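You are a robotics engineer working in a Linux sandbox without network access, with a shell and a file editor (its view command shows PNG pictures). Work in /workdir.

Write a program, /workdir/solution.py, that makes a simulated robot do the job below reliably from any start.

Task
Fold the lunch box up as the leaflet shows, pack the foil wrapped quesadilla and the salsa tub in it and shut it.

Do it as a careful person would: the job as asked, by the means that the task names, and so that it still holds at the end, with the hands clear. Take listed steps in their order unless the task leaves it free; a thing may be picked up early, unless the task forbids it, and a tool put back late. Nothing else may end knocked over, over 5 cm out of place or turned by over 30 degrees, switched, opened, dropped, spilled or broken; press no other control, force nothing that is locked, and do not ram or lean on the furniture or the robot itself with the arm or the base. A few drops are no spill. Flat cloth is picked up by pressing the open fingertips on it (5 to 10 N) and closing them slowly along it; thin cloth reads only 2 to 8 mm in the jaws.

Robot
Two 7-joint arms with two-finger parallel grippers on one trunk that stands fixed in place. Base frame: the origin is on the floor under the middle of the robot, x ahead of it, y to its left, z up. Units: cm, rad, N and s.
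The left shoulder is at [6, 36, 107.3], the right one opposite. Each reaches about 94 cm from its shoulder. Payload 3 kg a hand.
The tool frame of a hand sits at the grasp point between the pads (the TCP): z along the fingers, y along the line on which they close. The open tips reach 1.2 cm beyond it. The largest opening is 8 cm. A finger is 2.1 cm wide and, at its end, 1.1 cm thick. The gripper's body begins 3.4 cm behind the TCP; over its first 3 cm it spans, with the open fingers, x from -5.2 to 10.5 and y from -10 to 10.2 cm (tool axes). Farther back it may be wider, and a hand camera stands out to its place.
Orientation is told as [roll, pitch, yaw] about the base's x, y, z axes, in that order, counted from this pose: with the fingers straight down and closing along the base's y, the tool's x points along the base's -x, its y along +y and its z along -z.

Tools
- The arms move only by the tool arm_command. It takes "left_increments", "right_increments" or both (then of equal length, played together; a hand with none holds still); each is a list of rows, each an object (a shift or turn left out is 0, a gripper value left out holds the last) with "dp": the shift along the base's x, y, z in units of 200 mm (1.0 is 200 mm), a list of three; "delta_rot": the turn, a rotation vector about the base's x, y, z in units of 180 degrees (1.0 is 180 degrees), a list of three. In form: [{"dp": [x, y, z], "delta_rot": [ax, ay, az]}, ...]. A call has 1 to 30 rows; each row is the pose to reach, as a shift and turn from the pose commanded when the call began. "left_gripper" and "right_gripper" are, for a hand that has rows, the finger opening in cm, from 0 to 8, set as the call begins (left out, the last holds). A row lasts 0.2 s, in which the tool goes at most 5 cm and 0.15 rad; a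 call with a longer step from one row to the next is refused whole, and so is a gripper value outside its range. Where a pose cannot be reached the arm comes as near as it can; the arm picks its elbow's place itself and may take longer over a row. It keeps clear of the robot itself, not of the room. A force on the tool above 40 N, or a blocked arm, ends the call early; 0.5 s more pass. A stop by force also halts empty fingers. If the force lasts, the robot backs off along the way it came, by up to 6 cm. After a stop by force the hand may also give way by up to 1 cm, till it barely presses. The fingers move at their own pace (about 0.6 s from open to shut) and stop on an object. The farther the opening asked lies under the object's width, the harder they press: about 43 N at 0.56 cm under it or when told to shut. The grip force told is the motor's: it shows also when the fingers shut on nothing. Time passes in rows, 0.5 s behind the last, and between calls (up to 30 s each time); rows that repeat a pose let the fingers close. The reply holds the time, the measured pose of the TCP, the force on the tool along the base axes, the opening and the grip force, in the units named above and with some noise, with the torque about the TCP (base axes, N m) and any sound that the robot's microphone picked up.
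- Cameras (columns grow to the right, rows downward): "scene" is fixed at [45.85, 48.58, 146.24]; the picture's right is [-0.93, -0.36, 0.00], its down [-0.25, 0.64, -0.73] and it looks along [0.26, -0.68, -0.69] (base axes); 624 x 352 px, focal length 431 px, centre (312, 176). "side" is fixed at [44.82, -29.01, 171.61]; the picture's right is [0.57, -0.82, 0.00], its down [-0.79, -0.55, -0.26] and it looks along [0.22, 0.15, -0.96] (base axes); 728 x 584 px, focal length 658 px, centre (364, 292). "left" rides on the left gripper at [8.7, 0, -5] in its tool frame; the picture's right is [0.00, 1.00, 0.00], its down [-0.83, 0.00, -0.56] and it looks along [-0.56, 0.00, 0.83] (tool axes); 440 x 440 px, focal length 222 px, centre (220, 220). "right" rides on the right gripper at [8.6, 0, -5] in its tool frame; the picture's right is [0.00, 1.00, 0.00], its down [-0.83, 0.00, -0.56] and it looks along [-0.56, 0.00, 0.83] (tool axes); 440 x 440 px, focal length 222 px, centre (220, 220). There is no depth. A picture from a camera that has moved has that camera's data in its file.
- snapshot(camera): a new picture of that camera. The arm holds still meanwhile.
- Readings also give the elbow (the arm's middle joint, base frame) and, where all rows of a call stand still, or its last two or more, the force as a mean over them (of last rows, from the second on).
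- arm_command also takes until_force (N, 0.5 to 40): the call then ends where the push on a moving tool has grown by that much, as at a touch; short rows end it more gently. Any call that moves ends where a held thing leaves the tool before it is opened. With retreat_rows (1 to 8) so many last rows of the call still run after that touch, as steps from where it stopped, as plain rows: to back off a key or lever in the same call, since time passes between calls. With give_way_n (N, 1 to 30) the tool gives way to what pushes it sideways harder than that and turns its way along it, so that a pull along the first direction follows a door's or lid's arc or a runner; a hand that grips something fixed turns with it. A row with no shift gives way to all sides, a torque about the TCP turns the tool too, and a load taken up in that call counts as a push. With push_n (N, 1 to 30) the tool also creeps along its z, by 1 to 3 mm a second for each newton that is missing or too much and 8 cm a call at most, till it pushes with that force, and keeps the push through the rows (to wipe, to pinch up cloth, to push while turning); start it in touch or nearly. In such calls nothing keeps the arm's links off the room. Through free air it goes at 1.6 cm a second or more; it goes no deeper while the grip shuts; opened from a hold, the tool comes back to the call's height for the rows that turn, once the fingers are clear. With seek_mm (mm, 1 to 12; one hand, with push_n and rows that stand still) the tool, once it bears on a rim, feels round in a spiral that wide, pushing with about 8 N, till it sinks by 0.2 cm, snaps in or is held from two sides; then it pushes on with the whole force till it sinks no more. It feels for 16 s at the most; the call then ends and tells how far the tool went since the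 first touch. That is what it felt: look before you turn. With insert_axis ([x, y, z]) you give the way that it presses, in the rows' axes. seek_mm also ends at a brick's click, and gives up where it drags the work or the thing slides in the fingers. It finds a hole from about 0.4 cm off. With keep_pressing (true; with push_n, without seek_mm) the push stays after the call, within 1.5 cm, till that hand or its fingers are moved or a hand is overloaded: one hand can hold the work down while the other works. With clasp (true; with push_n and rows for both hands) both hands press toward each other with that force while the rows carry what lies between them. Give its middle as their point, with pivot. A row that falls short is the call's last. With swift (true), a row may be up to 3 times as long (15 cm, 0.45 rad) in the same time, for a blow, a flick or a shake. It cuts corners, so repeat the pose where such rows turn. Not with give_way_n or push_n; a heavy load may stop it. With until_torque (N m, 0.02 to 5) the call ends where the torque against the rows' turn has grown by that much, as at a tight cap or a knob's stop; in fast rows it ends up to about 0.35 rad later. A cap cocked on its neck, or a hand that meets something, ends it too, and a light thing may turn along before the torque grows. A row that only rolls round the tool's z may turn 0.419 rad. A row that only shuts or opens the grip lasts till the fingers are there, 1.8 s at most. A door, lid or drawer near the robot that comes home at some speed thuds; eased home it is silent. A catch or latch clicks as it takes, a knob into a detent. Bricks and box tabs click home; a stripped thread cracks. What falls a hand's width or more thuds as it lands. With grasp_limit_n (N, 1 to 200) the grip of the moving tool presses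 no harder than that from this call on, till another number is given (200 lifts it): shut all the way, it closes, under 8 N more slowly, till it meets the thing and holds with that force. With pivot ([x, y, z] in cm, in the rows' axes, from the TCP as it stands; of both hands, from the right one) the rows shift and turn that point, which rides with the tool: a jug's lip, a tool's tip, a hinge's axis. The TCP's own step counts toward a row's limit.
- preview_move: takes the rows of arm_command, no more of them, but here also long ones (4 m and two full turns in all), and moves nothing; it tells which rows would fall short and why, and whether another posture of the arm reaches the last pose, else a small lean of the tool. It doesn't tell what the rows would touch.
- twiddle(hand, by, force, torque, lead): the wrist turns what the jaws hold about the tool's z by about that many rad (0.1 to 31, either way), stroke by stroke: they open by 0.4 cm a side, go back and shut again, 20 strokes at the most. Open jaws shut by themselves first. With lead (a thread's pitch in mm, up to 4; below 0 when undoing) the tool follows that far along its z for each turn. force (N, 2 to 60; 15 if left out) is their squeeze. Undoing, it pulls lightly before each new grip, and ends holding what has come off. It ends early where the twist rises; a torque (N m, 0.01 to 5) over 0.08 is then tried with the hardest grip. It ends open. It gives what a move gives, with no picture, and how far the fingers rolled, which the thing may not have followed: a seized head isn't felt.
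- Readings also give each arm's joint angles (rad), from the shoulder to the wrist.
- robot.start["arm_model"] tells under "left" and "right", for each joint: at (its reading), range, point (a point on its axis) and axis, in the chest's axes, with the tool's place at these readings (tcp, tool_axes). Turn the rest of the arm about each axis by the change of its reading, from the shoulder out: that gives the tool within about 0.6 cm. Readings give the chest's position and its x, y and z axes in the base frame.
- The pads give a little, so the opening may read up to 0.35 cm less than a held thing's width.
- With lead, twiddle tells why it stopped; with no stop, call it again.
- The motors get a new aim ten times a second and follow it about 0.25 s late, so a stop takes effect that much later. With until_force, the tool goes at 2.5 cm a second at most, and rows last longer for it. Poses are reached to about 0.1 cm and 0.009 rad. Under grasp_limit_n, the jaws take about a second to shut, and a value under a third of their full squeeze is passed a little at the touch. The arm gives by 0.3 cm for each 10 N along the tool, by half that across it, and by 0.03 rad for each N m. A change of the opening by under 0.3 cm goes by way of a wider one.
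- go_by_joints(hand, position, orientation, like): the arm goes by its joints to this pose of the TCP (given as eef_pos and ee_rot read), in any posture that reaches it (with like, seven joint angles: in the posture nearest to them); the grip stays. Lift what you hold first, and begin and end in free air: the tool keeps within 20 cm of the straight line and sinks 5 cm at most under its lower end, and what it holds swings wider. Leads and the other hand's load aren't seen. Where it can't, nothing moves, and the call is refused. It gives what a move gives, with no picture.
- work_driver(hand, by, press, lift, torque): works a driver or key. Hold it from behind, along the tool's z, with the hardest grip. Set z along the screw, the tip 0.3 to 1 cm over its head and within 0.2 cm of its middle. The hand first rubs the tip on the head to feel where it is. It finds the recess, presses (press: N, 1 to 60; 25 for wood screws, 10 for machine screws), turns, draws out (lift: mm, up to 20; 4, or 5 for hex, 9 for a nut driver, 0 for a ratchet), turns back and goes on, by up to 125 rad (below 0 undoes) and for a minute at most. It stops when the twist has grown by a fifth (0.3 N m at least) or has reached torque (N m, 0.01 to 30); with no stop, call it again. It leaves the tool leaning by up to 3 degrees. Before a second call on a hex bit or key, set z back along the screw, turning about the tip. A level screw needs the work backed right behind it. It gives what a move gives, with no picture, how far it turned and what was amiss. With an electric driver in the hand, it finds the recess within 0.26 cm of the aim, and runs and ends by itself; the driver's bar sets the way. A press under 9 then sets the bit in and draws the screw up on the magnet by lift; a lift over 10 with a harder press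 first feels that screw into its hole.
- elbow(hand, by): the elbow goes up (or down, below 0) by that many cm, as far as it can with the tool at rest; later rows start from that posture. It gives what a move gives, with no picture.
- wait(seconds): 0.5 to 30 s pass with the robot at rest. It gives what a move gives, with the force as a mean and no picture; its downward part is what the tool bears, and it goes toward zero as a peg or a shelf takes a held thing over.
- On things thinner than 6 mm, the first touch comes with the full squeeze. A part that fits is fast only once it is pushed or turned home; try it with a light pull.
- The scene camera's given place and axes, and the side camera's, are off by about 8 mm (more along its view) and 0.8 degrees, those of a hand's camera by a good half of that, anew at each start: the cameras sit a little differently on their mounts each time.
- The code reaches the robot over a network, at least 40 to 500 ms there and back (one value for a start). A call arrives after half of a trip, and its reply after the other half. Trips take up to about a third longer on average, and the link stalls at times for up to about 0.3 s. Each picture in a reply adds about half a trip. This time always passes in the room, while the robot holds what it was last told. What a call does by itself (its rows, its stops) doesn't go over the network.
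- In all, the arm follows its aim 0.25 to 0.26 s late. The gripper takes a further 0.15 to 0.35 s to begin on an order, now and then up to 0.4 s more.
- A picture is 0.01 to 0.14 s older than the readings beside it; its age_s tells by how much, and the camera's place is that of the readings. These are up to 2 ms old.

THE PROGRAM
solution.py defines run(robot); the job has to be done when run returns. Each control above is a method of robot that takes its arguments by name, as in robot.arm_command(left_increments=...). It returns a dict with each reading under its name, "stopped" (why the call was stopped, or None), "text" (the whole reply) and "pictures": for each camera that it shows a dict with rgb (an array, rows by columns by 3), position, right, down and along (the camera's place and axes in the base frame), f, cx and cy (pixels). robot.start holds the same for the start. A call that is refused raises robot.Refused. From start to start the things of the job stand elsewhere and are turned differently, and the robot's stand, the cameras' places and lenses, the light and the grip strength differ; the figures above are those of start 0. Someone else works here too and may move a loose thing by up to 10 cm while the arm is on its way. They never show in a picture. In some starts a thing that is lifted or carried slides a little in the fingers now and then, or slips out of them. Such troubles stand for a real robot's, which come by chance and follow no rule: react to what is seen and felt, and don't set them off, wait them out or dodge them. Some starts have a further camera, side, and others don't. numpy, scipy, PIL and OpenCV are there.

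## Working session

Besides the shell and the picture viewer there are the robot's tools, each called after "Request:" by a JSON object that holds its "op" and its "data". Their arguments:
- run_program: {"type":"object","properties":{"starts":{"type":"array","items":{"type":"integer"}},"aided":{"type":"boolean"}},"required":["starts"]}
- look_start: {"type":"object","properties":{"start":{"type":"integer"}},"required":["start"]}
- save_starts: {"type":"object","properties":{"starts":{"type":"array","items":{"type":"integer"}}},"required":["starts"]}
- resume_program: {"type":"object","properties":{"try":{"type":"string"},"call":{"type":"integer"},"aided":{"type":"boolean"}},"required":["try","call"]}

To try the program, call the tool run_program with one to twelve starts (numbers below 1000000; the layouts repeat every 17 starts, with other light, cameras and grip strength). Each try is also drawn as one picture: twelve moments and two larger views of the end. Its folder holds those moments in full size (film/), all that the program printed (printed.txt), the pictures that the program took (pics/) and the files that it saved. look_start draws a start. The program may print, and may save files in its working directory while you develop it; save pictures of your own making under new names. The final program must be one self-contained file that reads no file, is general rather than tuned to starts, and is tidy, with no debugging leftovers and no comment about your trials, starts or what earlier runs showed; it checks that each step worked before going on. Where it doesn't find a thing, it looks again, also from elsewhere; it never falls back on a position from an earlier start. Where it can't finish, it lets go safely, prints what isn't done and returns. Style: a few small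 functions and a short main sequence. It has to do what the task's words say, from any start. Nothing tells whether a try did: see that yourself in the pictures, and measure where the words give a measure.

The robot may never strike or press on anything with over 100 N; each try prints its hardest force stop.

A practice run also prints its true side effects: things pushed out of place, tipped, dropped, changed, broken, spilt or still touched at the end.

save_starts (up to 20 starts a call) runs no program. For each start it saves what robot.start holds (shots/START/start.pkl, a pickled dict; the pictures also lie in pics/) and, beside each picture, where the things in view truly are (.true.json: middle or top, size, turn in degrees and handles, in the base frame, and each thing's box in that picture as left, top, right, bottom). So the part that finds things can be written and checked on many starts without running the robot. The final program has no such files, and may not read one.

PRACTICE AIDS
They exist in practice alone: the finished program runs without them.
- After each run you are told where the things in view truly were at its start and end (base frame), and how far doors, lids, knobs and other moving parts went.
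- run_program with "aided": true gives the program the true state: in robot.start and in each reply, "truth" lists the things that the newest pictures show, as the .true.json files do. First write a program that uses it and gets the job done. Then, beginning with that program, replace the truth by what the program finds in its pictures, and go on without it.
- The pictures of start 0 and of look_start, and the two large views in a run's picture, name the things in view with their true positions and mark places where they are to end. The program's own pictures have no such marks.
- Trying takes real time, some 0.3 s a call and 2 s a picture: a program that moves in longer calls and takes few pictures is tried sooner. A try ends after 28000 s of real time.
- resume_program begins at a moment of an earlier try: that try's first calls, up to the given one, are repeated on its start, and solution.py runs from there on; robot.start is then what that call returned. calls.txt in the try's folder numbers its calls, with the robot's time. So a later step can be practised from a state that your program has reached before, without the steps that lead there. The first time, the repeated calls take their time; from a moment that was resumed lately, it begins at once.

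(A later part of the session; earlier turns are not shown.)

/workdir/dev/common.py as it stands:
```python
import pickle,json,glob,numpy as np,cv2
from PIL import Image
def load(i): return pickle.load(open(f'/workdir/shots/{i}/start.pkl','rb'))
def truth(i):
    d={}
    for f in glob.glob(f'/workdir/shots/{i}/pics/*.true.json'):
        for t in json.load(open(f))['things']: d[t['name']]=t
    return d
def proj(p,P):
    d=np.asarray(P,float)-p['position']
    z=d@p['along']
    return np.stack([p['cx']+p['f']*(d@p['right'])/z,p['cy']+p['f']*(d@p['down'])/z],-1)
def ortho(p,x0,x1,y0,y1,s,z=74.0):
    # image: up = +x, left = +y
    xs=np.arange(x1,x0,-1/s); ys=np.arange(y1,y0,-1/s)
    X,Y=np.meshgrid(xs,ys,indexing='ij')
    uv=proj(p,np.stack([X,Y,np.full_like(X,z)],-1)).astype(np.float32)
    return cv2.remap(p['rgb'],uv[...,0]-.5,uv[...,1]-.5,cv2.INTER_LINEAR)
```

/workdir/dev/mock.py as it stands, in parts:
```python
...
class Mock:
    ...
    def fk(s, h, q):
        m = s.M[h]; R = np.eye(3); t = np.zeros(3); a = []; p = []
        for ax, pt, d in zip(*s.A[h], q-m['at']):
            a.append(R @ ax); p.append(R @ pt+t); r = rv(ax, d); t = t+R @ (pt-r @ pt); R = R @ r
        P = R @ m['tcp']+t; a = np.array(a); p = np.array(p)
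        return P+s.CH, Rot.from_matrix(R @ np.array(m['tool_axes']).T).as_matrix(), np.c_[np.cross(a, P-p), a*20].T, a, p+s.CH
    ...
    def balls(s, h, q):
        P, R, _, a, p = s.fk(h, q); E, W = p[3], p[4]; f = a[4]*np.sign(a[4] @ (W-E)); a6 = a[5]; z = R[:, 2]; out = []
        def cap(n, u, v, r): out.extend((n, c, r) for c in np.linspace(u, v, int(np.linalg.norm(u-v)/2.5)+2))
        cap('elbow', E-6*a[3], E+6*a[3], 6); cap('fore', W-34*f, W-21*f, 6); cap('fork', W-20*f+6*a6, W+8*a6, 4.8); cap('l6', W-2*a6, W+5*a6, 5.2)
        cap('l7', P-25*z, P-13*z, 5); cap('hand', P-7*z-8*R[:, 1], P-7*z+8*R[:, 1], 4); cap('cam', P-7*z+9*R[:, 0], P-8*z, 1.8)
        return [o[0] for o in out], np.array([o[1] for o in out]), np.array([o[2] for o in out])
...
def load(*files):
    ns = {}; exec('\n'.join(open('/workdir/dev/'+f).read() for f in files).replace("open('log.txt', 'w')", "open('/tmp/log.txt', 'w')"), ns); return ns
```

Request:
{"op": "run_program", "data": {"starts": [14,0,9,3], "aided": true}}

```text
start 14: the program ran to its end; ended at 79 s after 63 calls; force stops 0; side effects: none; picture: runs/087_start14/film.png
truly, at the start (base frame, cm): lunch box middle [46.8, -7.0, 74.1], turned -74.0 degrees; foil wrapped quesadilla middle [40.9, -37.6, 74.8], turned -6.0 degrees; lunch box inside top [47.2, -6.9, 74.3], turned -74.0 degrees; salsa tub middle [51.3, -33.1, 75.0], turned -116.0 degrees; lunch box left wall top middle [43.0, 6.3, 74.1], turned to 0.0 degrees (shut 90.0, open 0.0); lunch box left outer wall middle [43.8, 3.5, 74.1], turned to -0.0 degrees (shut 90.0, open 0.0); lunch box left inner wall middle [42.2, 9.0, 74.1], turned to 0.0 degrees (shut 90.0, open 0.0); lunch box left front ear middle [36.6, 0.8, 74.1], turned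 to -0.0 degrees (shut 90.0, open 0.0); lunch box right inner wall middle [51.4, -22.9, 74.1], turned to 0.0 degrees (shut 90.0, open 0.0); lunch box left back ear middle [51.3, 5.0, 74.1], turned to 0.0 degrees (shut 90.0, open 0.0); lunch box right wall top middle [50.7, -20.2, 74.1], turned to 0.0 degrees (shut 90.0, open 0.0); lunch box right front ear middle [42.3, -19.0, 74.1], turned to -0.0 degrees (shut 90.0, open 0.0); lunch box front wall middle [39.4, -9.1, 74.1], turned to 0.0 degrees (shut 90.0, open 0.0); green lid middle [41.8, 21.2, 75.2], turned 90.0 degrees; lunch box right outer wall middle [49.9, -17.4, 74.1], turned to -0.0 degrees (shut 90.0, open 0.0); lunch box back wall middle [54.3, -4.8, 74.1], turned to -0.0 degrees (shut 90.0, open 0.0)
truly, at the end (base frame, cm): lunch box middle [46.8, -7.0, 74.2], turned -74.0 degrees; foil wrapped quesadilla middle [40.9, -37.6, 74.8], turned -6.0 degrees; lunch box inside top [47.2, -6.9, 74.3], turned -74.0 degrees; salsa tub middle [51.3, -33.1, 75.0], turned -116.0 degrees; lunch box right inner wall middle [51.5, -22.9, 74.2], turned to -0.0 degrees (shut 90.0, open 0.0); lunch box right front ear middle [42.3, -19.0, 74.2], turned to -0.0 degrees (shut 90.0, open 0.0); lunch box right wall top middle [50.7, -20.2, 74.2], turned to -0.0 degrees (shut 90.0, open 0.0); lunch box right outer wall middle [49.9, -17.5, 74.2], turned to -0.0 degrees (shut 90.0, open 0.0); red lid middle [50.6, 21.2, 75.2], turned 90.0 degrees; lunch box left back ear middle [51.4, 5.0, 74.2], turned to 0.0 degrees (shut 90.0, open 0.0); lunch box left lid wing middle [59.3, 6.0, 74.2], turned to 0.0 degrees (shut 90.0, open 0.0); lunch box left inner wall middle [42.2, 9.0, 74.2], turned to -0.0 degrees (shut 90.0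, open 0.0); lunch box left wall top middle [43.0, 6.3, 74.2], turned to -0.0 degrees (shut 90.0, open 0.0); green lid middle [41.8, 21.2, 75.2], turned 90.0 degrees; lunch box left outer wall middle [43.8, 3.5, 74.2], turned to -0.0 degrees (shut 90.0, open 0.0); lunch box right back ear middle [57.1, -14.7, 74.2], turned to 0.0 degrees (shut 90.0, open 0.0)
truly, parts that move: lunch box left wall top turns from 90 (shut) to 0 (open) degrees: 0 at the start, 0 to 0 on the way, -0 at the end; lunch box left outer wall turns from 90 (shut) to 0 (open) degrees: -0 at the start, -0 to -0 on the way, -0 at the end; lunch box left inner wall turns from 90 (shut) to 0 (open) degrees: 0 at the start, 0 to 0 on the way, -0 at the end; lunch box left front ear turns from 90 (shut) to 0 (open) degrees: -0 at the start, -0 to -0 on the way, -0 at the end; lunch box right inner wall turns from 90 (shut) to 0 (open) degrees: 0 at the start, 0 to 0 on the way, -0 at the end; lunch box left back ear turns from 90 (shut) to 0 (open) degrees: 0 at the start, 0 to 0 on the way, 0 at the end; lunch box right wall top turns from 90 (shut) to 0 (open) degrees: 0 at the start, 0 to 0 on the way, -0 at the end; lunch box right front ear turns from 90 (shut) to 0 (open) degrees: -0 at the start, -0 to -0 on the way, -0 at the end
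Stopped: the quesadilla is not in the fingers. Not done: set aside, set aside, raise front, raise back, fold right ears, crease right flap, fold left ears, lock right side, crease left flap, lock left side, place box, pack, pack, fold wings, shut lid

start 0: the program ran to its end; ended at 280 s after 185 calls; force stops 0; side effects: lunch front is still touched; lunch right dust is still touched; picture: runs/087_start0/film.png
truly, at the start (base frame, cm): lunch box middle [60.2, -11.8, 74.1], turned -30.0 degrees; foil wrapped quesadilla middle [49.3, -31.8, 74.8], turned 155.0 degrees; lunch box inside top [60.4, -11.5, 74.3], turned -30.0 degrees; salsa tub middle [67.8, -35.3, 75.0], turned -77.0 degrees; lunch box left back ear middle [55.1, 0.0, 74.1], turned to 0.0 degrees (shut 90.0, open 0.0); lunch box left inner wall middle [45.8, -3.5, 74.1], turned to 0.0 degrees (shut 90.0, open 0.0); lunch box left wall top middle [48.2, -4.9, 74.1], turned to 0.0 degrees (shut 90.0, open 0.0); lunch box left outer wall middle [50.7, -6.4, 74.1], turned to -0.0 degrees (shut 90.0, open 0.0); lunch box left lid wing middle [60.2, 6.2, 74.1], turned to 0.0 degrees (shut 90.0, open 0.0); lunch box left front ear middle [47.4, -13.3, 74.1], turned to -0.0 degrees (shut 90.0, open 0.0); lunch box back wall middle [64.1, -5.1, 74.1], turned to -0.0 degrees (shut 90.0, open 0.0); lunch box lid middle [67.9, 1.5, 74.1], turned to -0.0 degrees (shut 90.0, open 0.0); white lid middle [48.0, 26.2, 75.2], turned 90.0 degrees; green lid middle [56.8, 26.2, 75.2], turned 90.0 degrees; lunch box tuck flap middle [71.6, 7.8, 74.1], turned to -0.0 degrees (shut 90.0, open 0.0); lunch box front wall middle [56.3, -18.5, 74.1], turned to 0.0 degrees (shut 90.0, open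 0.0)
truly, at the end (base frame, cm): lunch box middle [53.7, -9.3, 74.2], turned -90.0 degrees; foil wrapped quesadilla middle [50.1, -40.7, 74.8], turned -180.0 degrees; lunch box inside top [54.1, -9.3, 74.4], turned -90.0 degrees; salsa tub middle [61.2, -40.7, 75.0], turned -78.0 degrees; lunch box right back ear middle [60.1, -19.5, 76.5], turned to -1.1 degrees (shut 90.0, open 0.0); lunch box left front ear middle [48.0, 1.0, 76.5], turned to 0.1 degrees (shut 90.0, open 0.0); lunch box right wall top middle [53.8, -23.0, 74.3], turned to 0.3 degrees (shut 90.0, open 0.0); lunch box right outer wall middle [53.8, -20.2, 74.3], turned to 0.3 degrees (shut 90.0, open 0.0); lunch box front wall middle [48.1, -9.3, 76.7], turned to 81.4 degrees (shut 90.0, open 0.0); lunch box right inner wall middle [53.8, -25.9, 74.4], turned to -0.0 degrees (shut 90.0, open 0.0); lunch box left outer wall middle [53.6, 1.6, 74.2], turned to 0.6 degrees (shut 90.0, open 0.0); lunch box right lid wing middle [63.2, -18.2, 83.7], turned to 0.3 degrees (shut 90.0, open 0.0); lunch box right front ear middle [48.2, -19.5, 76.7], turned to 1.1 degrees (shut 90.0, open 0.0); lunch box left wall top middle [53.6, 4.5, 74.2], turned to -0.2 degrees (shut 90.0, open 0.0); lunch box back wall middle [60.0, -9.2, 76.6], turned to 66.2 degrees (shut 90.0, open 0.0); lunch box left inner wall middle [53.6, 7.4, 74.2], turned to 0.1 degrees (shut 90.0, open 0.0)
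truly, parts that move: lunch box left back ear turns from 90 (shut) to 0 (open) degrees: 0 at the start, -3.3 to 0.3 on the way, -1.1 at the end; lunch box left inner wall turns from 90 (shut) to 0 (open) degrees: 0 at the start, 0 to 0.3 on the way, 0.1 at the end; lunch box left wall top turns from 90 (shut) to 0 (open) degrees: 0 at the start, -0.2 to 0 on the way, -0.2 at the end; lunch box left outer wall turns from 90 (shut) to 0 (open) degrees: -0 at the start, -0.1 to 0.6 on the way, 0.6 at the end; lunch box left lid wing turns from 90 (shut) to 0 (open) degrees: 0 at the start, 0 to 0.3 on the way, 0.3 at the end; lunch box left front ear turns from 90 (shut) to 0 (open) degrees: -0 at the start, -0 to 0.1 on the way, 0.1 at the end; lunch box back wall turns from 90 (shut) to 0 (open) degrees: -0 at the start, -0.1 to 137.9 on the way, 66.2 at the end; lunch box lid turns from 90 (shut) to 0 (open) degrees: -0 at the start, -0.5 to 13.3 on the way, 0 at the end
Stopped: stopped in row 1 (right hand): the arm was blocked (forearm on something outside); the commanded pose is now the measured one. Not done: fold right ears, crease right flap, fold left ears, lock right side, crease left flap, lock left side, place box, pack, pack, fold wings, shut lid

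start 9: the program ran to its end; ended at 87 s after 52 calls; force stops 1, the hardest at 40 N; side effects: none; picture: runs/087_start9/film.png
truly, at the start (base frame, cm): lunch box middle [46.2, -4.6, 74.1], turned 165.0 degrees; foil wrapped quesadilla middle [49.2, -40.2, 74.8], turned -174.0 degrees; lunch box inside top [46.1, -5.0, 74.3], turned 165.0 degrees; salsa tub middle [39.8, -37.4, 75.0], turned 174.0 degrees; lunch box tuck flap middle [40.2, -26.5, 74.1], turned to -0.0 degrees (shut 90.0, open 0.0); lunch box lid middle [42.1, -19.5, 74.1], turned to -0.0 degrees (shut 90.0, open 0.0); lunch box left lid wing middle [50.8, -22.0, 74.1], turned to 0.0 degrees (shut 90.0, open 0.0); lunch box left front ear middle [58.2, 0.0, 74.1], turned to -0.0 degrees (shut 90.0, open 0.0); lunch box leaflet middle [82.4, -6.4, 87.3], turned -85.0 degrees; lunch box right lid wing middle [33.4, -17.2, 74.1], turned to 0.0 degrees (shut 90.0, open 0.0); lunch box left wall top middle [59.5, -8.3, 74.1], turned to 0.0 degrees (shut 90.0, open 0.0); lunch box left outer wall middle [56.7, -7.5, 74.1], turned to -0.0 degrees (shut 90.0, open 0.0); lunch box left inner wall middle [62.2, -9.0, 74.1], turned to 0.0 degrees (shut 90.0, open 0.0); lunch box front wall middle [48.3, 2.9, 74.1], turned to 0.0 degrees (shut 90.0, open 0.0); lunch box back wall middle [44.1, -12.1, 74.1], turned to -0.0 degrees (shut 90.0, open 0.0); lunch box left back ear middle [54.1, -14.7, 74.1], turned to 0.0 degrees (shut 90.0, open 0.0)
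truly, at the end (base frame, cm): lunch box middle [46.3, -4.5, 74.1], turned 166.0 degrees; foil wrapped quesadilla middle [49.2, -40.2, 74.8], turned -174.0 degrees; lunch box inside top [46.2, -4.9, 74.3], turned 166.0 degrees; salsa tub middle [59.7, -40.7, 75.0], turned 173.0 degrees; lunch box left outer wall middle [56.9, -7.1, 74.1], turned to 0.0 degrees (shut 90.0, open 0.0); lunch box left wall top middle [59.7, -7.8, 74.2], turned to 0.1 degrees (shut 90.0, open 0.0); lunch box right lid wing middle [33.8, -17.4, 74.2], turned to 0.3 degrees (shut 90.0, open 0.0); lunch box lid middle [42.6, -19.5, 74.2], turned to -0.1 degrees (shut 90.0, open 0.0); lunch box left front ear middle [58.1, 0.5, 74.2], turned to 0.0 degrees (shut 90.0, open 0.0); lunch box left inner wall middle [62.4, -8.5, 74.2], turned to -0.0 degrees (shut 90.0, open 0.0); lunch box tuck flap middle [40.8, -26.5, 74.2], turned to 0.2 degrees (shut 90.0, open 0.0); lunch box left back ear middle [54.4, -14.4, 74.2], turned to 0.0 degrees (shut 90.0, open 0.0); lunch box back wall middle [44.4, -12.1, 74.2], turned to 0.1 degrees (shut 90.0, open 0.0); lunch box right back ear middle [34.5, -9.5, 74.2], turned to 0.1 degrees (shut 90.0, open 0.0); lunch box front wall middle [48.2, 3.1, 74.2], turned to 0.0 degrees (shut 90.0, open 0.0); lunch box left lid wing middle [51.3, -21.7, 74.2], turned to 0.1 degrees (shut 90.0, open 0.0)
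truly, parts that move: lunch box tuck flap turns from 90 (shut) to 0 (open) degrees: -0 at the start, -0 to 0.2 on the way, 0.2 at the end; lunch box lid turns from 90 (shut) to 0 (open) degrees: -0 at the start, -0.1 to -0 on the way, -0.1 at the end; lunch box left lid wing turns from 90 (shut) to 0 (open) degrees: 0 at the start, 0 to 0.1 on the way, 0.1 at the end; lunch box left front ear turns from 90 (shut) to 0 (open) degrees: -0 at the start, -0 to -0 on the way, 0 at the end; lunch box right lid wing turns from 90 (shut) to 0 (open) degrees: 0 at the start, 0 to 0.3 on the way, 0.3 at the end; lunch box left wall top turns from 90 (shut) to 0 (open) degrees: 0 at the start, 0 to 0.1 on the way, 0.1 at the end; lunch box left outer wall turns from 90 (shut) to 0 (open) degrees: -0 at the start, -0 to -0 on the way, 0 at the end; lunch box left inner wall turns from 90 (shut) to 0 (open) degrees: 0 at the start, 0 to 0 on the way, -0 at the end
Stopped: stopped in row 3 (right hand): the force on the tool passed its limit at 40 N (the readings are from after the stop); the commanded pose is now the measured one. Not done: raise front, raise back, fold right ears, crease right flap, fold left ears, lock right side, crease left flap, lock left side, place box, pack, pack, fold wings, shut lid

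start 3: the program ran to its end; ended at 80 s after 68 calls; force stops 0; side effects: none; picture: runs/087_start3/film.png
truly, at the start (base frame, cm): lunch box middle [56.2, -9.9, 74.1], turned -32.0 degrees; foil wrapped quesadilla middle [47.5, -27.1, 74.8], turned -76.0 degrees; lunch box inside top [56.4, -9.5, 74.3], turned -32.0 degrees; salsa tub middle [55.1, -38.1, 75.0], turned 59.0 degrees; lunch box left back ear middle [51.6, 2.1, 74.1], turned to 0.0 degrees (shut 90.0, open 0.0); lunch box left outer wall middle [47.0, -4.0, 74.1], turned to -0.0 degrees (shut 90.0, open 0.0); lunch box back wall middle [60.4, -3.2, 74.1], turned to -0.0 degrees (shut 90.0, open 0.0); lunch box left lid wing middle [56.9, 8.1, 74.1], turned to 0.0 degrees (shut 90.0, open 0.0); lunch box left wall top middle [44.5, -2.5, 74.1], turned to 0.0 degrees (shut 90.0, open 0.0); lunch box left inner wall middle [42.2, -1.0, 74.1], turned to 0.0 degrees (shut 90.0, open 0.0); lunch box lid middle [64.4, 3.2, 74.1], turned to -0.0 degrees (shut 90.0, open 0.0); lunch box left front ear middle [43.4, -10.9, 74.1], turned to -0.0 degrees (shut 90.0, open 0.0); lunch box front wall middle [52.1, -16.4, 74.1], turned to 0.0 degrees (shut 90.0, open 0.0); lunch box tuck flap middle [68.3, 9.4, 74.1], turned to -0.0 degrees (shut 90.0, open 0.0); lunch box right back ear middle [69.0, -8.9, 74.1], turned to 0.0 degrees (shut 90.0, open 0.0); lunch box right lid wing middle [72.1, -1.5, 74.1], turned to 0.0 degrees (shut 90.0, open 0.0)
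truly, at the end (base frame, cm): lunch box middle [56.2, -9.9, 74.1], turned -32.0 degrees; foil wrapped quesadilla middle [47.5, -27.1, 74.8], turned -76.0 degrees; lunch box inside top [56.4, -9.5, 74.3], turned -32.0 degrees; salsa tub middle [55.1, -38.1, 75.0], turned 59.0 degrees; lunch box front wall middle [52.1, -16.4, 74.2], turned to 0.0 degrees (shut 90.0, open 0.0); lunch box right front ear middle [60.8, -21.8, 74.2], turned to -0.0 degrees (shut 90.0, open 0.0); lunch box left front ear middle [43.4, -10.9, 74.2], turned to 0.0 degrees (shut 90.0, open 0.0); lunch box right outer wall middle [65.4, -15.7, 74.2], turned to 0.0 degrees (shut 90.0, open 0.0); lunch box right wall top middle [67.9, -17.2, 74.2], turned to -0.0 degrees (shut 90.0, open 0.0); lunch box left outer wall middle [47.0, -4.1, 74.1], turned to -0.0 degrees (shut 90.0, open 0.0); lunch box right inner wall middle [70.3, -18.7, 74.2], turned to -0.0 degrees (shut 90.0, open 0.0); lunch box left wall top middle [44.5, -2.5, 74.2], turned to 0.2 degrees (shut 90.0, open 0.0); green lid middle [51.8, 21.2, 75.2], turned 90.0 degrees; lunch box left lid wing middle [56.9, 8.1, 74.1], turned to 0.0 degrees (shut 90.0, open 0.0); red lid middle [60.6, 21.2, 75.2], turned 90.0 degrees; lunch box left back ear middle [51.6, 2.1, 74.2], turned to 0.0 degrees (shut 90.0, open 0.0)
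truly, parts that move: lunch box left back ear turns from 90 (shut) to 0 (open) degrees: 0 at the start, 0 to 0 on the way, 0 at the end; lunch box left outer wall turns from 90 (shut) to 0 (open) degrees: -0 at the start, -0 to -0 on the way, -0 at the end; lunch box back wall turns from 90 (shut) to 0 (open) degrees: -0 at the start, -0 to -0 on the way, -0 at the end; lunch box left lid wing turns from 90 (shut) to 0 (open) degrees: 0 at the start, 0 to 0 on the way, 0 at the end; lunch box left wall top turns from 90 (shut) to 0 (open) degrees: 0 at the start, 0 to 0.2 on the way, 0.2 at the end; lunch box left inner wall turns from 90 (shut) to 0 (open) degrees: 0 at the start, 0 to 0 on the way, -0 at the end; lunch box lid turns from 90 (shut) to 0 (open) degrees: -0 at the start, -0 to -0 on the way, -0 at the end; lunch box left front ear turns from 90 (shut) to 0 (open) degrees: -0 at the start, -0 to -0 on the way, 0 at the end
Stopped: the quesadilla is not in the fingers. Not done: set aside, set aside, raise front, raise back, fold right ears, crease right flap, fold left ears, lock right side, crease left flap, lock left side, place box, pack, pack, fold wings, shut lid
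```

```bash
cd /workdir; for s in 14 3; do sed -n '/== set_aside/,$p' runs/087_start$s/log.txt | cut -c1-160 | head -18; done; sed -n '/== set_aside/,$p' runs/087_start9/log.txt | cut -c1-200;  tail -32 runs/087_start0/log.txt | cut -c1-220
```

```text
== set_aside t 36.2
[23] pick:16 r[22.0 -3.1 29.2] F[0.0 0.0 0.3] g7.41 |  @46.8,-7.0,-74
[24] pick:16 r[27.8 -14.1 14.0] F[-0.4 -0.8 -0.3] g7.41 |  @46.8,-7.0,-74
[25] pick:16 l[17.8 10.5 24.2] F[0.2 -0.5 -0.2] g0.01 r[27.9 -13.9 11.0] F[-0.5 0.3 0.0] g7.41 |  @46.8,-7.0,-74
[26] pick:17 |  @46.8,-7.0,-74
   FIT pick:17 quesadilla q=0.79 err [-0.19 -0.06 -0.01] 0.5 prior [-0.1  -0.01]
[27] pick:20 r[27.8 -14.2 4.6] F[-0.2 0.8 0.1] g7.41 |  @46.8,-7.0,-74
[28] pick:20 r[27.8 -14.2 4.6] F[-0.4 -0.6 -0.5] g7.41 |  @46.8,-7.0,-74
[29] still_there:2 |  @46.8,-7.0,-74
   FIT still_there:2 quesadilla q=0.46 err [ 0.21 -0.01 -0.01] -0.3 prior [-0.19 -0.06]
[30] pick:16 l[17.8 10.6 24.2] F[-0.3 -0.1 0.4] g0.01 r[27.9 -14.4 14.1] F[0.0 0.5 -0.6] g7.41 |  @46.8,-7.0,-74
[31] pick:16 r[27.8 -14.3 14.0] F[0.2 0.6 -0.8] g7.41 |  @46.8,-7.0,-74
[32] pick:16 l[17.8 10.5 24.3] F[-0.4 0.3 0.6] g0.01 r[27.8 -14.2 11.1] F[-0.0 0.2 0.9] g7.41 |  @46.8,-7.0,-74
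[33] pick:17 |  @46.8,-7.0,-74
   FIT pick:17 quesadilla q=0.67 err [-0.18 -0.08 -0.01] 0.5 prior [-0.1  -0.01]
[34] pick:20 r[27.8 -14.5 4.7] F[-0.1 0.0 0.6] g7.41 |  @46.8,-7.0,-74
[35] pick:20 r[27.8 -14.2 4.4] F[0.1 0.7 0.1] g7.41 |  @46.8,-7.0,-74
[36] still_there:2 |  @46.8,-7.0,-74
== set_aside t 34.2
[24] pick:16 l[15.7 17.2 24.2] F[-0.2 0.2 0.4] g0.01 r[4.9 -19.5 29.2] F[-0.4 0.0 0.3] g7.40 |  @56.2,-9.9,-32
[25] pick:16 r[1.9 -19.2 14.0] F[0.1 0.9 -0.3] g7.40 |  @56.2,-9.9,-32
[26] pick:16 r[2.1 -19.2 11.1] F[0.1 -1.0 0.1] g7.40 |  @56.2,-9.9,-32
[27] pick:17 |  @56.2,-9.9,-32
   FIT pick:17 quesadilla q=0.79 err [ 0.02  0.07 -0.01] 0.1 prior [0.12 0.07]
[28] pick:20 r[2.0 -19.2 4.3] F[0.7 0.6 0.3] g7.40 |  @56.2,-9.9,-32
[29] pick:20 r[1.8 -19.1 4.6] F[1.0 -0.2 0.4] g7.40 |  @56.2,-9.9,-32
[30] still_there:2 |  @56.2,-9.9,-32
   FIT still_there:2 quesadilla q=0.64 err [ 0.25  0.12 -0.01] 0.3 prior [0.02 0.07]
[31] pick:21 r[1.6 -19.1 2.1] F[0.7 -1.5 0.7] g7.40 |  @56.2,-9.9,-32
[32] still_there:2 |  @56.2,-9.9,-32
   FIT still_there:2 quesadilla q=0.50 err [ 0.44  0.05 -0.01] -1.2 prior [0.02 0.07]
[33] pick:16 r[1.7 -19.1 13.8] F[1.1 -0.1 -0.4] g7.40 |  @56.2,-9.9,-32
[34] pick:16 r[1.8 -19.2 14.0] F[0.4 -0.9 0.2] g7.40 |  @56.2,-9.9,-32
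[35] pick:16 r[2.0 -19.1 11.0] F[0.2 0.7 0.6] g7.40 |  @56.2,-9.9,-32
[36] pick:17 |  @56.2,-9.9,-32
   FIT pick:17 quesadilla q=0.81 err [-0.05  0.06 -0.01] 0.4 prior [0.12 0.07]
== set_aside t 36.3
== set_aside t 36.3
[23] pick:16 l[1.0 -18.4 24.1] F[-0.5 1.1 -0.7] g0.01 r[-10.0 22.5 29.3] F[0.6 -0.0 -0.3] g7.42 |  @46.2,-4.6,165
[24] pick:16 r[-2.2 33.3 14.0] F[0.3 -0.0 0.5] g7.42 |  @46.2,-4.6,165
[25] pick:16 l[1.0 -18.4 24.2] F[-0.3 0.2 -0.3] g0.01 r[-2.3 33.3 10.9] F[0.8 -1.5 -0.1] g7.42 |  @46.2,-4.6,165
[26] pick:17 |  @46.2,-4.6,165
   FIT pick:17 salsa tub q=0.86 err [ 0.25  0.03 -0.02] -173.1 prior [0.18 0.22]
[27] pick:20 r[-2.2 33.4 4.7] F[0.9 0.0 0.6] g7.42 |  @46.2,-4.6,165
[28] pick:20 r[-2.0 33.4 4.3] F[0.1 -0.2 0.4] g7.42 |  @46.2,-4.6,165
[29] still_there:2 |  @46.2,-4.6,165
   FIT still_there:2 salsa tub q=0.54 err [ 0.38  0.03 -0.02] -174.1 prior [0.25 0.03]
[30] pick:21 r[-2.0 33.5 2.1] F[-0.4 0.3 -0.6] g7.42 |  @46.2,-4.6,165
[31] still_there:2 |  @46.2,-4.6,165
   FIT still_there:2 salsa tub q=0.57 err [ 0.44  0.04 -0.02] -172.1 prior [0.25 0.03]
[32] pick:22 r[-2.0 33.5 2.1] F[-1.0 -0.9 0.1] g4.14 |  @46.2,-4.6,165
[33] pick:25 l[1.1 -18.4 24.2] F[0.4 -0.7 -0.5] g0.01 r[-2.1 33.5 5.9] F[-0.4 0.1 0.1] g4.14 |  @46.2,-4.6,165
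[34] set_aside:15 r[-22.4 31.2 4.0] F[-0.1 -0.7 -0.2] g4.14 |  @46.2,-4.6,165
[35] set_aside:16 |  @46.2,-4.6,165
[36] put:4 r[-22.1 31.4 2.1] F[-1.1 0.6 0.6] g4.14 |  @46.2,-4.6,165
   STOP stopped in row 6 (right hand): the force on the tool changed by as much as was asked; the commanded pose now lies on the row's line, as far along as the tool got
   FAILED check:2 stopped in row 6 (right hand): the force on the tool changed by as much as was asked; the commanded pose now lies on the row's line, as far along as the tool got
[37] put:6 r[-22.1 31.4 2.1] F[-0.6 0.4 0.1] g4.71 |  @46.2,-4.6,165
[38] put:8 r[-22.1 31.2 6.2] F[-0.6 1.2 -0.4] g4.71 |  @46.2,-4.6,165
[39] set_aside:18 r[-22.2 31.4 12.0] F[-0.5 0.1 -0.4] g4.71 |  @46.2,-4.6,165
[40] set_aside:19 |  @46.2,-4.6,165
   FIT set_aside:19 salsa tub q=0.86 err [ 0.12 -0.03 -0.02] -173.0 prior [0.09 0.11]
== raise_front t 62.1
[41] bring_to_edge:4 l[-2.0 -15.1 24.2] F[-0.2 -0.7 0.6] g0.01 r[-22.2 31.3 12.0] F[-0.3 0.5 0.5] g4.71 |  @46.2,-4.6,165
[42] bring_to_edge:4 l[-2.0 -15.0 24.2] F[-1.4 -0.5 -1.1] g0.01 r[-22.3 31.3 24.2] F[-0.5 -0.6 -0.4] g4.71 |  @46.2,-4.6,165
[43] bring_to_edge:4 r[-5.7 14.0 24.2] F[-0.3 -1.1 0.0] g4.71 |  @46.2,-4.6,165
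[44] bring_to_edge:5 |  @46.2,-4.6,165
[45] bring_to_edge:5 |  @46.2,-4.6,165
   FIT bring_to_edge:5 lunch box q=0.93 err [ 0.06 -0.01 -0.02] -0.4 prior [ 0.24 -0.14]
[46] drag:22 l[10.5 -1.9 9.1] F[0.1 -0.0 -0.6] g0.01 r[-5.8 13.9 24.2] F[0.7 -0.2 -1.4] g4.71 |  @46.2,-4.6,165
[47] drag:22 l[10.5 -2.0 9.2] F[-0.3 0.6 0.3] g0.01 r[-5.7 13.9 24.2] F[-1.0 0.7 0.5] g0.01 |  @46.2,-4.6,165
[48] drag:22 r[5.2 17.0 9.2] F[-0.2 0.1 -0.4] g0.01 |  @46.2,-4.6,165
[49] drag:23 l[10.5 -1.8 2.0] F[-0.2 0.4 -0.3] g0.01 r[5.3 16.9 1.7] F[0.3 0.2 -0.4] g0.01 |  @46.2,-4.6,165
[50] drag:24 l[10.4 -2.0 1.5] F[-3.4 -2.3 7.6] g0.01 r[5.0 17.0 1.5] F[0.1 1.0 8.4] g0.01 |  @46.2,-4.6,164
[51] drag:26 l[10.4 -1.9 1.5] F[-0.5 0.2 1.1] g0.01 r[4.6 17.3 1.5] F[-0.5 -0.3 -0.1] g1.15 |  @46.3,-4.5,166
   STOP stopped in row 3 (right hand): the force on the tool passed its limit at 40 N (the readings are from after the stop); the commanded pose is now the measured one
   FAILED check:2 stopped in row 3 (right hand): the force on the tool passed its limit at 40 N (the readings are from after the stop); the commanded pose is now the measured one
[52] drag:29 l[10.2 -2.1 9.7] F[0.2 1.1 1.0] g0.01 r[4.7 17.2 9.6] F[0.8 -0.6 -0.3] g0.00 |  @46.3,-4.5,166
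[158] take_hold:6 l[5.1 -6.7 4.0] F[-0.6 0.4 -0.6] g3.02 | BW=69 FW=56 @47.9,-8.6,-92
[159] take_hold:7 l[5.0 -6.3 4.4] F[1.8 -0.2 9.1] g0.23 | BW=66 FW=74 @47.8,-8.3,-90
[160] take_hold:8 l[4.9 -6.3 4.3] F[-0.6 -1.3 3.0] g0.23 | BW=66 FW=75 @47.8,-8.2,-90
[161] swing_front:4 l[5.0 -6.1 4.4] F[1.9 -1.7 6.5] g0.23 | BW=65 FW=79 @47.8,-8.3,-90
[162] carry_box:3 l[4.9 -6.0 4.8] F[-0.5 0.5 0.7] g0.23 | BW=65 FW=77 @52.9,-9.5,-90 tilt2
[163] carry_box:4 l[4.9 -6.1 4.5] F[-0.5 -0.0 0.1] g0.23 | BW=65 FW=79 @53.1,-9.5,-90
[164] release:2 l[4.9 -6.6 4.5] F[0.8 -0.8 -0.8] g2.52 | BW=65 FW=59 @53.5,-9.6,-91 tilt1
[165] release:2 l[5.4 -7.7 11.2] F[-0.4 0.0 -1.7] g2.52 r[23.5 -1.1 24.2] F[1.1 0.6 -0.5] g0.00 | BW=66 FW=56 @53.5,-9.5,-91
[166] hold_box:9 l[5.3 -7.8 11.2] F[0.5 0.1 0.4] g2.52 | BW=66 FW=56 @53.5,-9.5,-91
[167] hold_box:10 l[5.3 -7.9 24.1] F[-0.7 0.7 -1.3] g2.52 | BW=66 FW=56 @53.5,-9.5,-91
[168] hold_box:10 l[14.5 1.3 24.2] F[0.5 0.8 -0.2] g2.52 | BW=66? FW=56? @53.5,-9.5,-91
[169] hold_box:10 | BW=66? FW=56? @53.5,-9.5,-91
   FIT hold_box:10 lunch box q=0.85 err [ 0.09 -0.04 -0.01] 0.1 prior [ 0.51 -0.49] front 59/56 back 67/66
[170] take_hold:3 l[14.5 1.3 24.2] F[0.6 -0.2 0.1] g6.04 | BW=66? FW=56? @53.5,-9.5,-91
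[171] take_hold:3 l[5.6 -7.0 10.0] F[-1.1 -0.4 0.3] g6.04 r[23.5 -1.1 24.2] F[1.0 -0.3 0.0] g0.00 | BW=66 FW=56 @53.5,-9.5,-91
[172] take_hold:3 l[5.6 -7.0 7.0] F[0.1 0.2 -0.3] g6.04 | BW=66 FW=56 @53.5,-9.5,-91
[173] take_hold:4 l[5.6 -6.4 4.0] F[0.5 0.4 -0.7] g6.04 | BW=66 FW=56 @53.5,-9.5,-91
[174] take_hold:4 l[5.7 -6.2 3.8] F[0.4 0.1 -0.1] g6.04 | BW=66 FW=56 @53.5,-9.5,-91
[175] take_hold:6 l[5.6 -6.6 3.8] F[-0.1 -0.1 0.2] g3.02 | BW=65 FW=56 @53.8,-9.6,-92
[176] take_hold:7 l[5.7 -6.3 4.0] F[2.0 0.2 7.1] g0.26 | BW=64 FW=75 @53.6,-9.5,-91
[177] take_hold:8 l[5.7 -6.3 4.0] F[0.2 -0.0 3.6] g0.26 | BW=64 FW=75 @53.6,-9.5,-91
[178] swing_front:4 l[5.7 -5.9 4.1] F[-1.6 -0.3 5.4] g0.26 | BW=64 FW=81 @53.6,-9.5,-91
[179] hold_box:15 l[5.6 -5.8 4.1] F[-0.7 0.9 5.5] g0.26 r[15.1 2.2 24.1] F[-0.4 -0.4 0.0] g0.00 | BW=64 FW=81 @53.5,-9.4,-91
[180] hold_box:15 l[5.6 -5.8 4.1] F[-0.7 0.9 5.5] g0.26 | BW=64 FW=81 @53.5,-9.4,-91
   FIT hold_box:15 lunch box q=0.86 err [-0.03  0.21 -0.01] -0.7 prior [ 0.19 -0.04] back 66/64
[181] start_back_ear:4 l[5.6 -5.8 4.1] F[0.3 -1.2 6.0] g0.26 r[15.2 2.2 24.2] F[0.1 0.0 0.2] g7.01 | BW=64 FW=81 @53.5,-9.4,-91
[182] start_back_ear:4 l[5.6 -5.8 4.1] F[-0.7 -0.4 5.6] g0.26 r[17.6 4.8 10.6] F[0.1 -0.7 0.3] g7.01 | BW=64 FW=82 @53.5,-9.4,-91
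[183] start_back_ear:4 l[5.6 -5.8 4.1] F[0.1 -0.0 7.0] g0.26 r[17.6 4.9 5.9] F[-0.4 -0.4 -0.1] g7.01 | BW=64? FW=82 @53.5,-9.4,-91
[184] start_back_ear:5 l[5.6 -5.9 4.1] F[0.9 0.1 5.8] g0.26 r[12.7 5.0 2.8] F[1.5 -0.1 0.0] g7.01 | BW=64 FW=82 @53.6,-9.3,-91
[185] start_back_ear:6 r[12.5 4.6 2.9] F[3.9 1.0 -1.1] g7.01 | BW=66 FW=81 @53.7,-9.3,-90
   STOP stopped in row 1 (right hand): the arm was blocked (forearm on something outside); the commanded pose is now the measured one
   FAILED check:2 stopped in row 1 (right hand): the arm was blocked (forearm on something outside); the commanded pose is now the measured one
```

View /workdir/runs/087_start0/film.png

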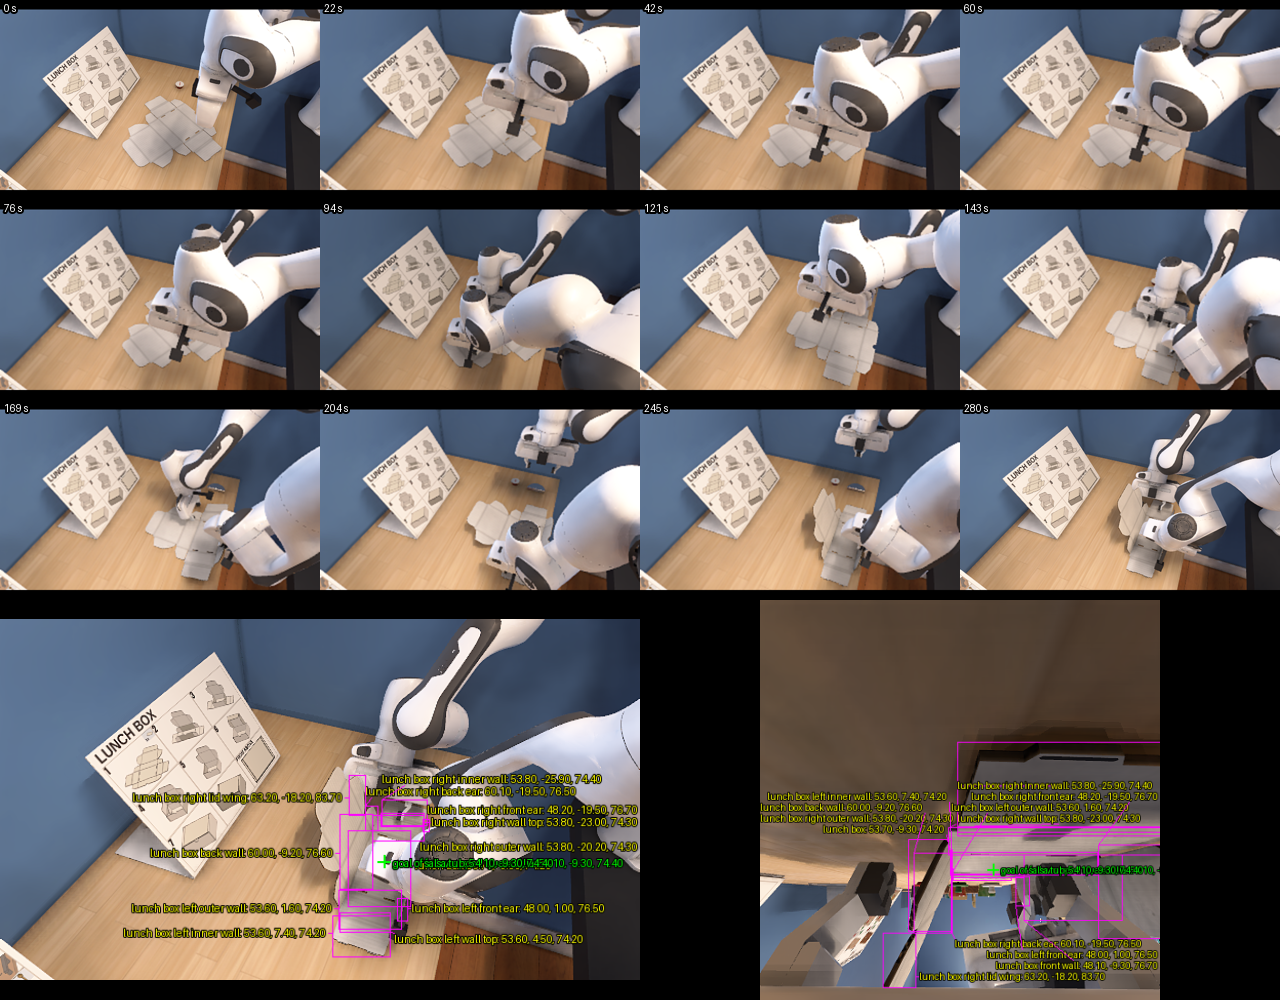

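```bash
cd /workdir && ls runs/087_start0; tail -3 runs/087_start0/calls.txt | cut -c1-600; V=1 python3 dev/m2.py 0 5 5 | grep -E "start_back|fold_ear|^0" | cut -c1-200
```

```text
calls.txt
film
film.png
fit014_lunc.pkl
fit021_lunc.pkl
fit021_ques.pkl
fit021_sals.pkl
fit025_ques.pkl
fit028_ques.pkl
fit030_ques.pkl
fit039_ques.pkl
fit044_sals.pkl
fit047_sals.pkl
fit049_sals.pkl
fit058_sals.pkl
fit063_lunc.pkl
fit076_lunc.pkl
fit088_lunc.pkl
fit126_lunc.pkl
fit149_lunc.pkl
fit153_lunc.pkl
fit169_lunc.pkl
fit180_lunc.pkl
log.txt
look004.pkl
look005.pkl
look007.pkl
look008.pkl
look010.pkl
look011.pkl
look013.pkl
look014.pkl
look025.pkl
look028.pkl
look030.pkl
look034.pkl
look039.pkl
look044.pkl
look047.pkl
look049.pkl
look053.pkl
look058.pkl
look062.pkl
look063.pkl
look075.pkl
look076.pkl
look087.pkl
look088.pkl
look126.pkl
look149.pkl
look153.pkl
look169.pkl
look180.pkl
pics
printed.txt
solution.py
183 276.2 s arm_command
184 277.4 s arm_command
185 280.4 s arm_command
       start_back_ear:4<fold_right_ears:4 ar r [ 55.  -25.   98.2] q[ 0.2 -0.  -0.   2.3 -0.   0.8 -1.3] 16.7 -46.2
       start_back_ear:4<fold_right_ears:4 go r [ 57.6 -27.5  84.9] q[ 0.4  0.4 -0.3  2.2  0.9  0.8 -2.3] 17.2 -46.0
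       start_back_ear:4<fold_right_ears:4 ar r [ 57.6 -27.5  79.9] q[ 0.4  0.5 -0.3  2.2  1.1  0.8 -2.4] 19.3 -45.0
       start_back_ear:5<fold_right_ears:4 ar r [ 57.6 -22.5  76.9] q[ 0.4  0.6 -0.2  2.2  1.1  0.7 -2.4] 16.9 -43.7
       start_back_ear:6<fold_right_ears:4 ar r [ 53.8 -20.9  84.7] q[ 0.5  0.3 -0.2  2.4  1.5  0.5 -1.8] 4.4 -41.6
       fold_ear:5<fold_right_ears:5 ar r [ 53.8 -20.9  84.7] q[ 0.5  0.3 -0.2  2.4  1.5  0.5 -1.8] 11.2 -41.6
       fold_ear:5<fold_right_ears:5 go r [ 43.9 -24.7  83.1] q[ 0.7  0.1 -0.4  2.7  1.4  0.3 -2.2] 11.4 -42.4
       fold_ear:6<fold_right_ears:5 ar r [ 43.9 -21.7  77.1] q[ 0.7  0.4 -0.3  2.6  1.7  0.4 -2.4] 8.4 -40.0
       fold_ear:7<fold_right_ears:5 ar r [ 50.5 -16.7  77.9] q[ 0.8  0.4 -0.3  2.4  1.5  0.4 -2.2] 5.0 -36.9
       fold_ear:9<fold_right_ears:5 ar r [ 49.5 -22.1  82.8] q[ 0.7  0.3 -0.4  2.5  1.3  0.4 -2.1] 5.0 -39.6
       fold_ear:5<fold_right_ears:7 go r [ 59.2 -25.8  83.6] q[ 0.1  0.4  0.2  2.2  2.   0.1 -1.9] 13.4 -45.7
       fold_ear:6<fold_right_ears:7 ar r [ 59.2 -22.8  77.6] q[ 0.3  0.6  0.   2.1  2.3  0.2 -2.2] 11.9 -42.8
       fold_ear:7<fold_right_ears:7 ar r [ 56.3 -16.5  79. ] q[-0.1  0.6  0.6  2.1  2.1 -0.1 -1.8] 6.4 -45.2
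       fold_ear:9<fold_right_ears:7 ar r [ 56.8 -23.   83.5] q[ 0.3  0.4  0.1  2.3  2.2  0.1 -2. ] 6.4 -45.1
0 5 fold_right_ears 46 calls 70 s
    0 fold_ear:5<fold_right_ears:7 rJ f+/RLW=1.1; rJ f-/RLW=1.3;
    0 fold_ear:6<fold_right_ears:7 j6=0.11;
    0 fold_ear:7<fold_right_ears:7 j6=0.01;
    0 fold_ear:9<fold_right_ears:7 j6=0.01;
```

```bash
cd /workdir && ls runs/087_start0/film runs/087_start0/pics | head -40; python3 - <<'E'
import pickle
L=pickle.load(open('/workdir/runs/087_start0/look180.pkl','rb'))
print({k:v for k,v in L['reply'].items() if 'joint a' in k or 'elbow' in k or 'chest p' in k})
print([ (k,v['centre'],v.get('size'),v.get('yaw')) for k,v in L['truth'].items() if 'leaf' in k])
L=pickle.load(open('/workdir/runs/086_start14/look162.pkl','rb'))
print({k:v for k,v in L['reply'].items() if 'joint a' in k or 'elbow' in k or 'chest p' in k})
print([ (k,v['centre'],v.get('size'),v.get('yaw')) for k,v in L['truth'].items() if 'leaf' in k])
E
grep -l "forearm" runs/*/log.txt; grep -h "forearm" runs/*/log.txt | cut -c1-250 | head
```

```text
runs/087_start0/film:
00_0s.png
01_22s.png
02_42s.png
03_60s.png
04_76s.png
05_94s.png
06_121s.png
07_143s.png
08_169s.png
09_204s.png
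10_245s.png
11_280s.png

runs/087_start0/pics:
000_left.json
000_left.png
000_right.json
000_right.png
000_scene.json
000_scene.png
000_side.json
000_side.png
005_left.json
005_left.png
006_right.json
006_right.png
008_left.json
008_left.png
009_right.json
009_right.png
012_left.json
012_left.png
013_right.json
013_right.png
015_left.json
015_left.png
016_right.json
016_right.png
030_right.json
{'left_joint angles': [1.157, 0.609, -0.346, 2.126, 1.663, 0.379, -2.288], 'left_elbow': [18.34, 14.82, 128.5], 'right_joint angles': [0.218, 0.0, 0.01, 2.318, 0.0, 0.826, -1.347], 'right_elbow': [13.92, -34.19, 139.0], 'chest position': [-0.01, 0.01, 107.29]}
[]
{'left_joint angles': [0.049, 0.759, 0.49, 2.157, -1.239, -0.061, 0.007], 'left_elbow': [32.75, 31.05, 125.01], 'right_joint angles': [0.187, -0.017, 0.033, 2.339, -0.002, 0.822, -1.351], 'right_elbow': [13.62, -34.5, 138.69], 'chest position': [-0.0, 0.01, 107.31]}
[('lunch box leaflet', [76.5, -24.8, 87.3], [42.0, 19.3, 26.5], -110.0)]
runs/044_start14/log.txt
runs/087_start0/log.txt
the right forearm leant on something, up to 49 N
   STOP stopped in row 1 (right hand): the arm was blocked (forearm on something outside); the commanded pose is now the measured one
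   FAILED check:2 stopped in row 1 (right hand): the arm was blocked (forearm on something outside); the commanded pose is now the measured one
```

```bash
cd /workdir && python3 - <<'E'
import sys; sys.path.insert(0,'dev')
import common, numpy as np, glob, json
for st in range(17):
    T=common.truth(st); t=T.get('lunch box leaflet')
    lids=[(k,v['centre']) for k,v in T.items() if k.endswith(' lid') and 'lunch' not in k]
    if t:
        c,s,y=np.array(t['centre'][:2]),t['size'],np.radians(t['yaw']); R=np.array([[np.cos(y),-np.sin(y)],[np.sin(y),np.cos(y)]])
        print(st,t['centre'],t['yaw'],[(c+R@[a*s[0]/2,-s[1]/2]).round(1).tolist() for a in(-1,1)],lids[:1])
    else: print(st,None,lids[:1])
E
python3 -c "
from PIL import Image
a=Image.open('/workdir/runs/087_start0/film/11_280s.png'); print(a.size); a.resize((a.width*2,a.height*2),Image.LANCZOS).save('/tmp/a.png')"
```

```text
0 None [('white lid', [48.0, 26.2, 75.2])]
1 None []
2 None []
3 None []
4 None []
5 None [('white lid', [48.0, 21.2, 75.2])]
6 None []
7 [75.2, -2.0, 87.3] -74.0 [[60.1, 15.5], [71.7, -24.8]] []
8 None [('green lid', [46.8, 16.2, 75.2])]
9 [82.4, -6.4, 87.3] -85.0 [[71.0, 13.7], [74.6, -28.2]] []
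10 None []
11 None [('red lid', [65.6, 16.2, 75.2])]
12 [81.3, -2.9, 87.3] -76.0 [[66.9, 15.1], [77.0, -25.6]] []
13 None [('red lid', [65.6, 16.2, 75.2])]
14 None [('green lid', [41.8, 21.2, 75.2])]
15 None [('white lid', [48.0, 16.2, 75.2])]
16 [78.6, -10.5, 87.3] -92.0 [[69.7, 10.8], [68.2, -31.2]] [('red lid', [50.6, 21.2, 75.2])]
(640, 400)
```

View /tmp/a.png

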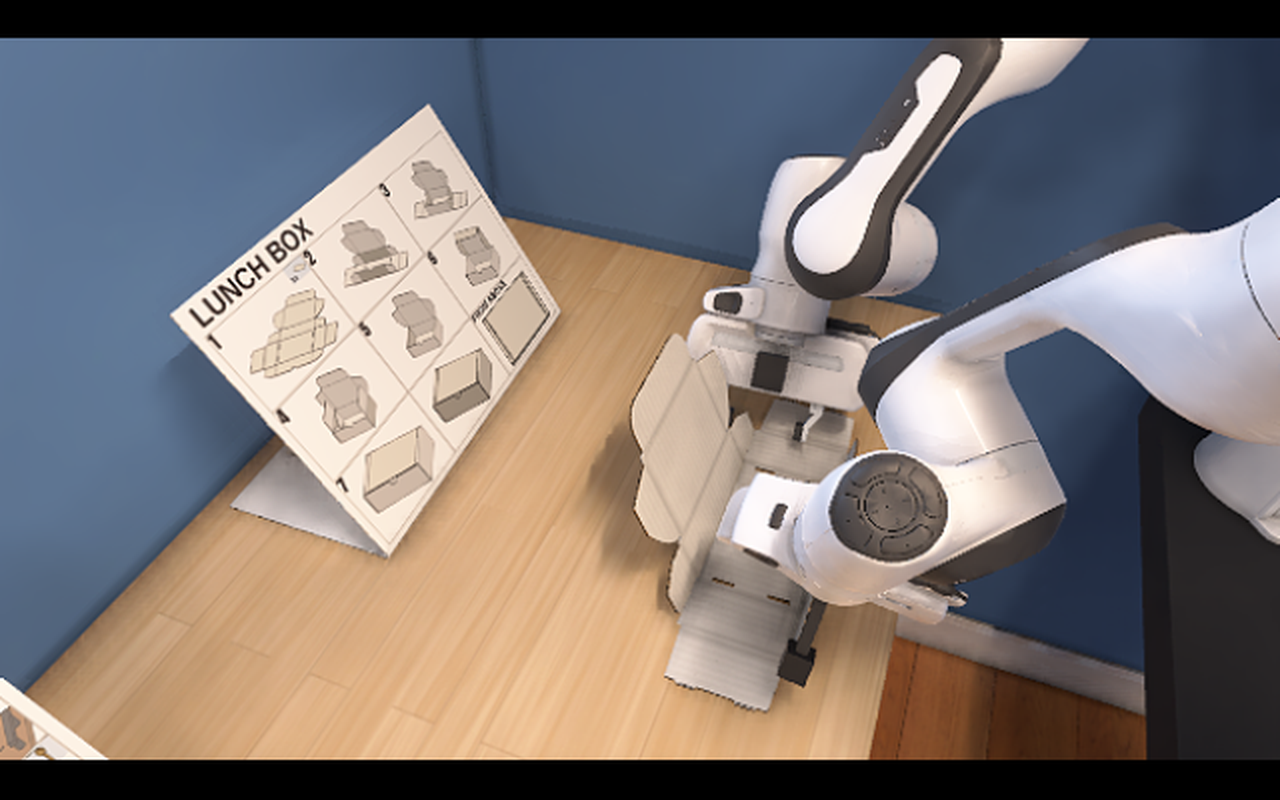

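```bash
cd /workdir && cat > /tmp/p.py <<'E'
import sys,json; sys.path.insert(0,'/workdir/dev')
import mock as MK, numpy as np, cv2
m=MK.Mock(0); J=json.load(open('/workdir/runs/087_start0/pics/000_scene.json')); print(J)
im=cv2.imread('/tmp/a.png'); k=1280/(2*J['cx']); y0=(800-2*J['cy']*k)/2
A=np.array([J['right'],J['down'],J['along']])
for h,q in (('right',[0.4,0.6,-0.2,2.2,1.1,0.7,-2.4]),('left',[1.157, 0.609, -0.346, 2.126, 1.663, 0.379, -2.288])):
    n,c,r=m.balls(h,np.array(q)); print(h,m.fk(h,np.array(q))[4].round(1))
    s=(c-J['position'])@A.T
    for x,rr in zip(s,r): cv2.circle(im,(int(k*(J['cx']+J['f']*x[0]/x[2])),int(y0+k*(J['cy']+J['f']*x[1]/x[2]))),int(k*J['f']*rr/x[2]),(0,0,255),1)
for y in (-45,-50,-55):
  for x in range(40,101,5):
    s=(np.array([x,y,74])-J['position'])@A.T; cv2.circle(im,(int(k*(J['cx']+J['f']*s[0]/s[2])),int(y0+k*(J['cy']+J['f']*s[1]/s[2]))),3,(0,255,0),-1)
cv2.imwrite('/tmp/b.png',cv2.resize(im,None,fx=.7,fy=.7))
E
python3 /tmp/p.py
```

```text
{'position': [45.85, 48.58, 146.24], 'right': [-0.9329, -0.3601, 0.0], 'down': [-0.248, 0.6425, -0.7251], 'along': [0.2611, -0.6765, -0.6887], 'f': 431.1, 'cx': 312.0, 'cy': 176.0, 'age_s': 0.035}
right [[  6.  -36.  107.3]
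 [  6.  -36.  107.3]
 [ 22.4 -29.  133.4]
 [ 29.2 -27.9 128.8]
 [ 50.5 -26.7  95.8]
 [ 50.5 -26.7  95.8]
 [ 55.3 -26.9  82.8]]
left [[  6.   36.  107.3]
 [  6.   36.  107.3]
 [ 13.3  19.5 133.2]
 [ 18.4  14.8 128.8]
 [ 38.3   0.6  98. ]
 [ 38.3   0.6  98. ]
 [ 46.6   0.8  86.9]]
```

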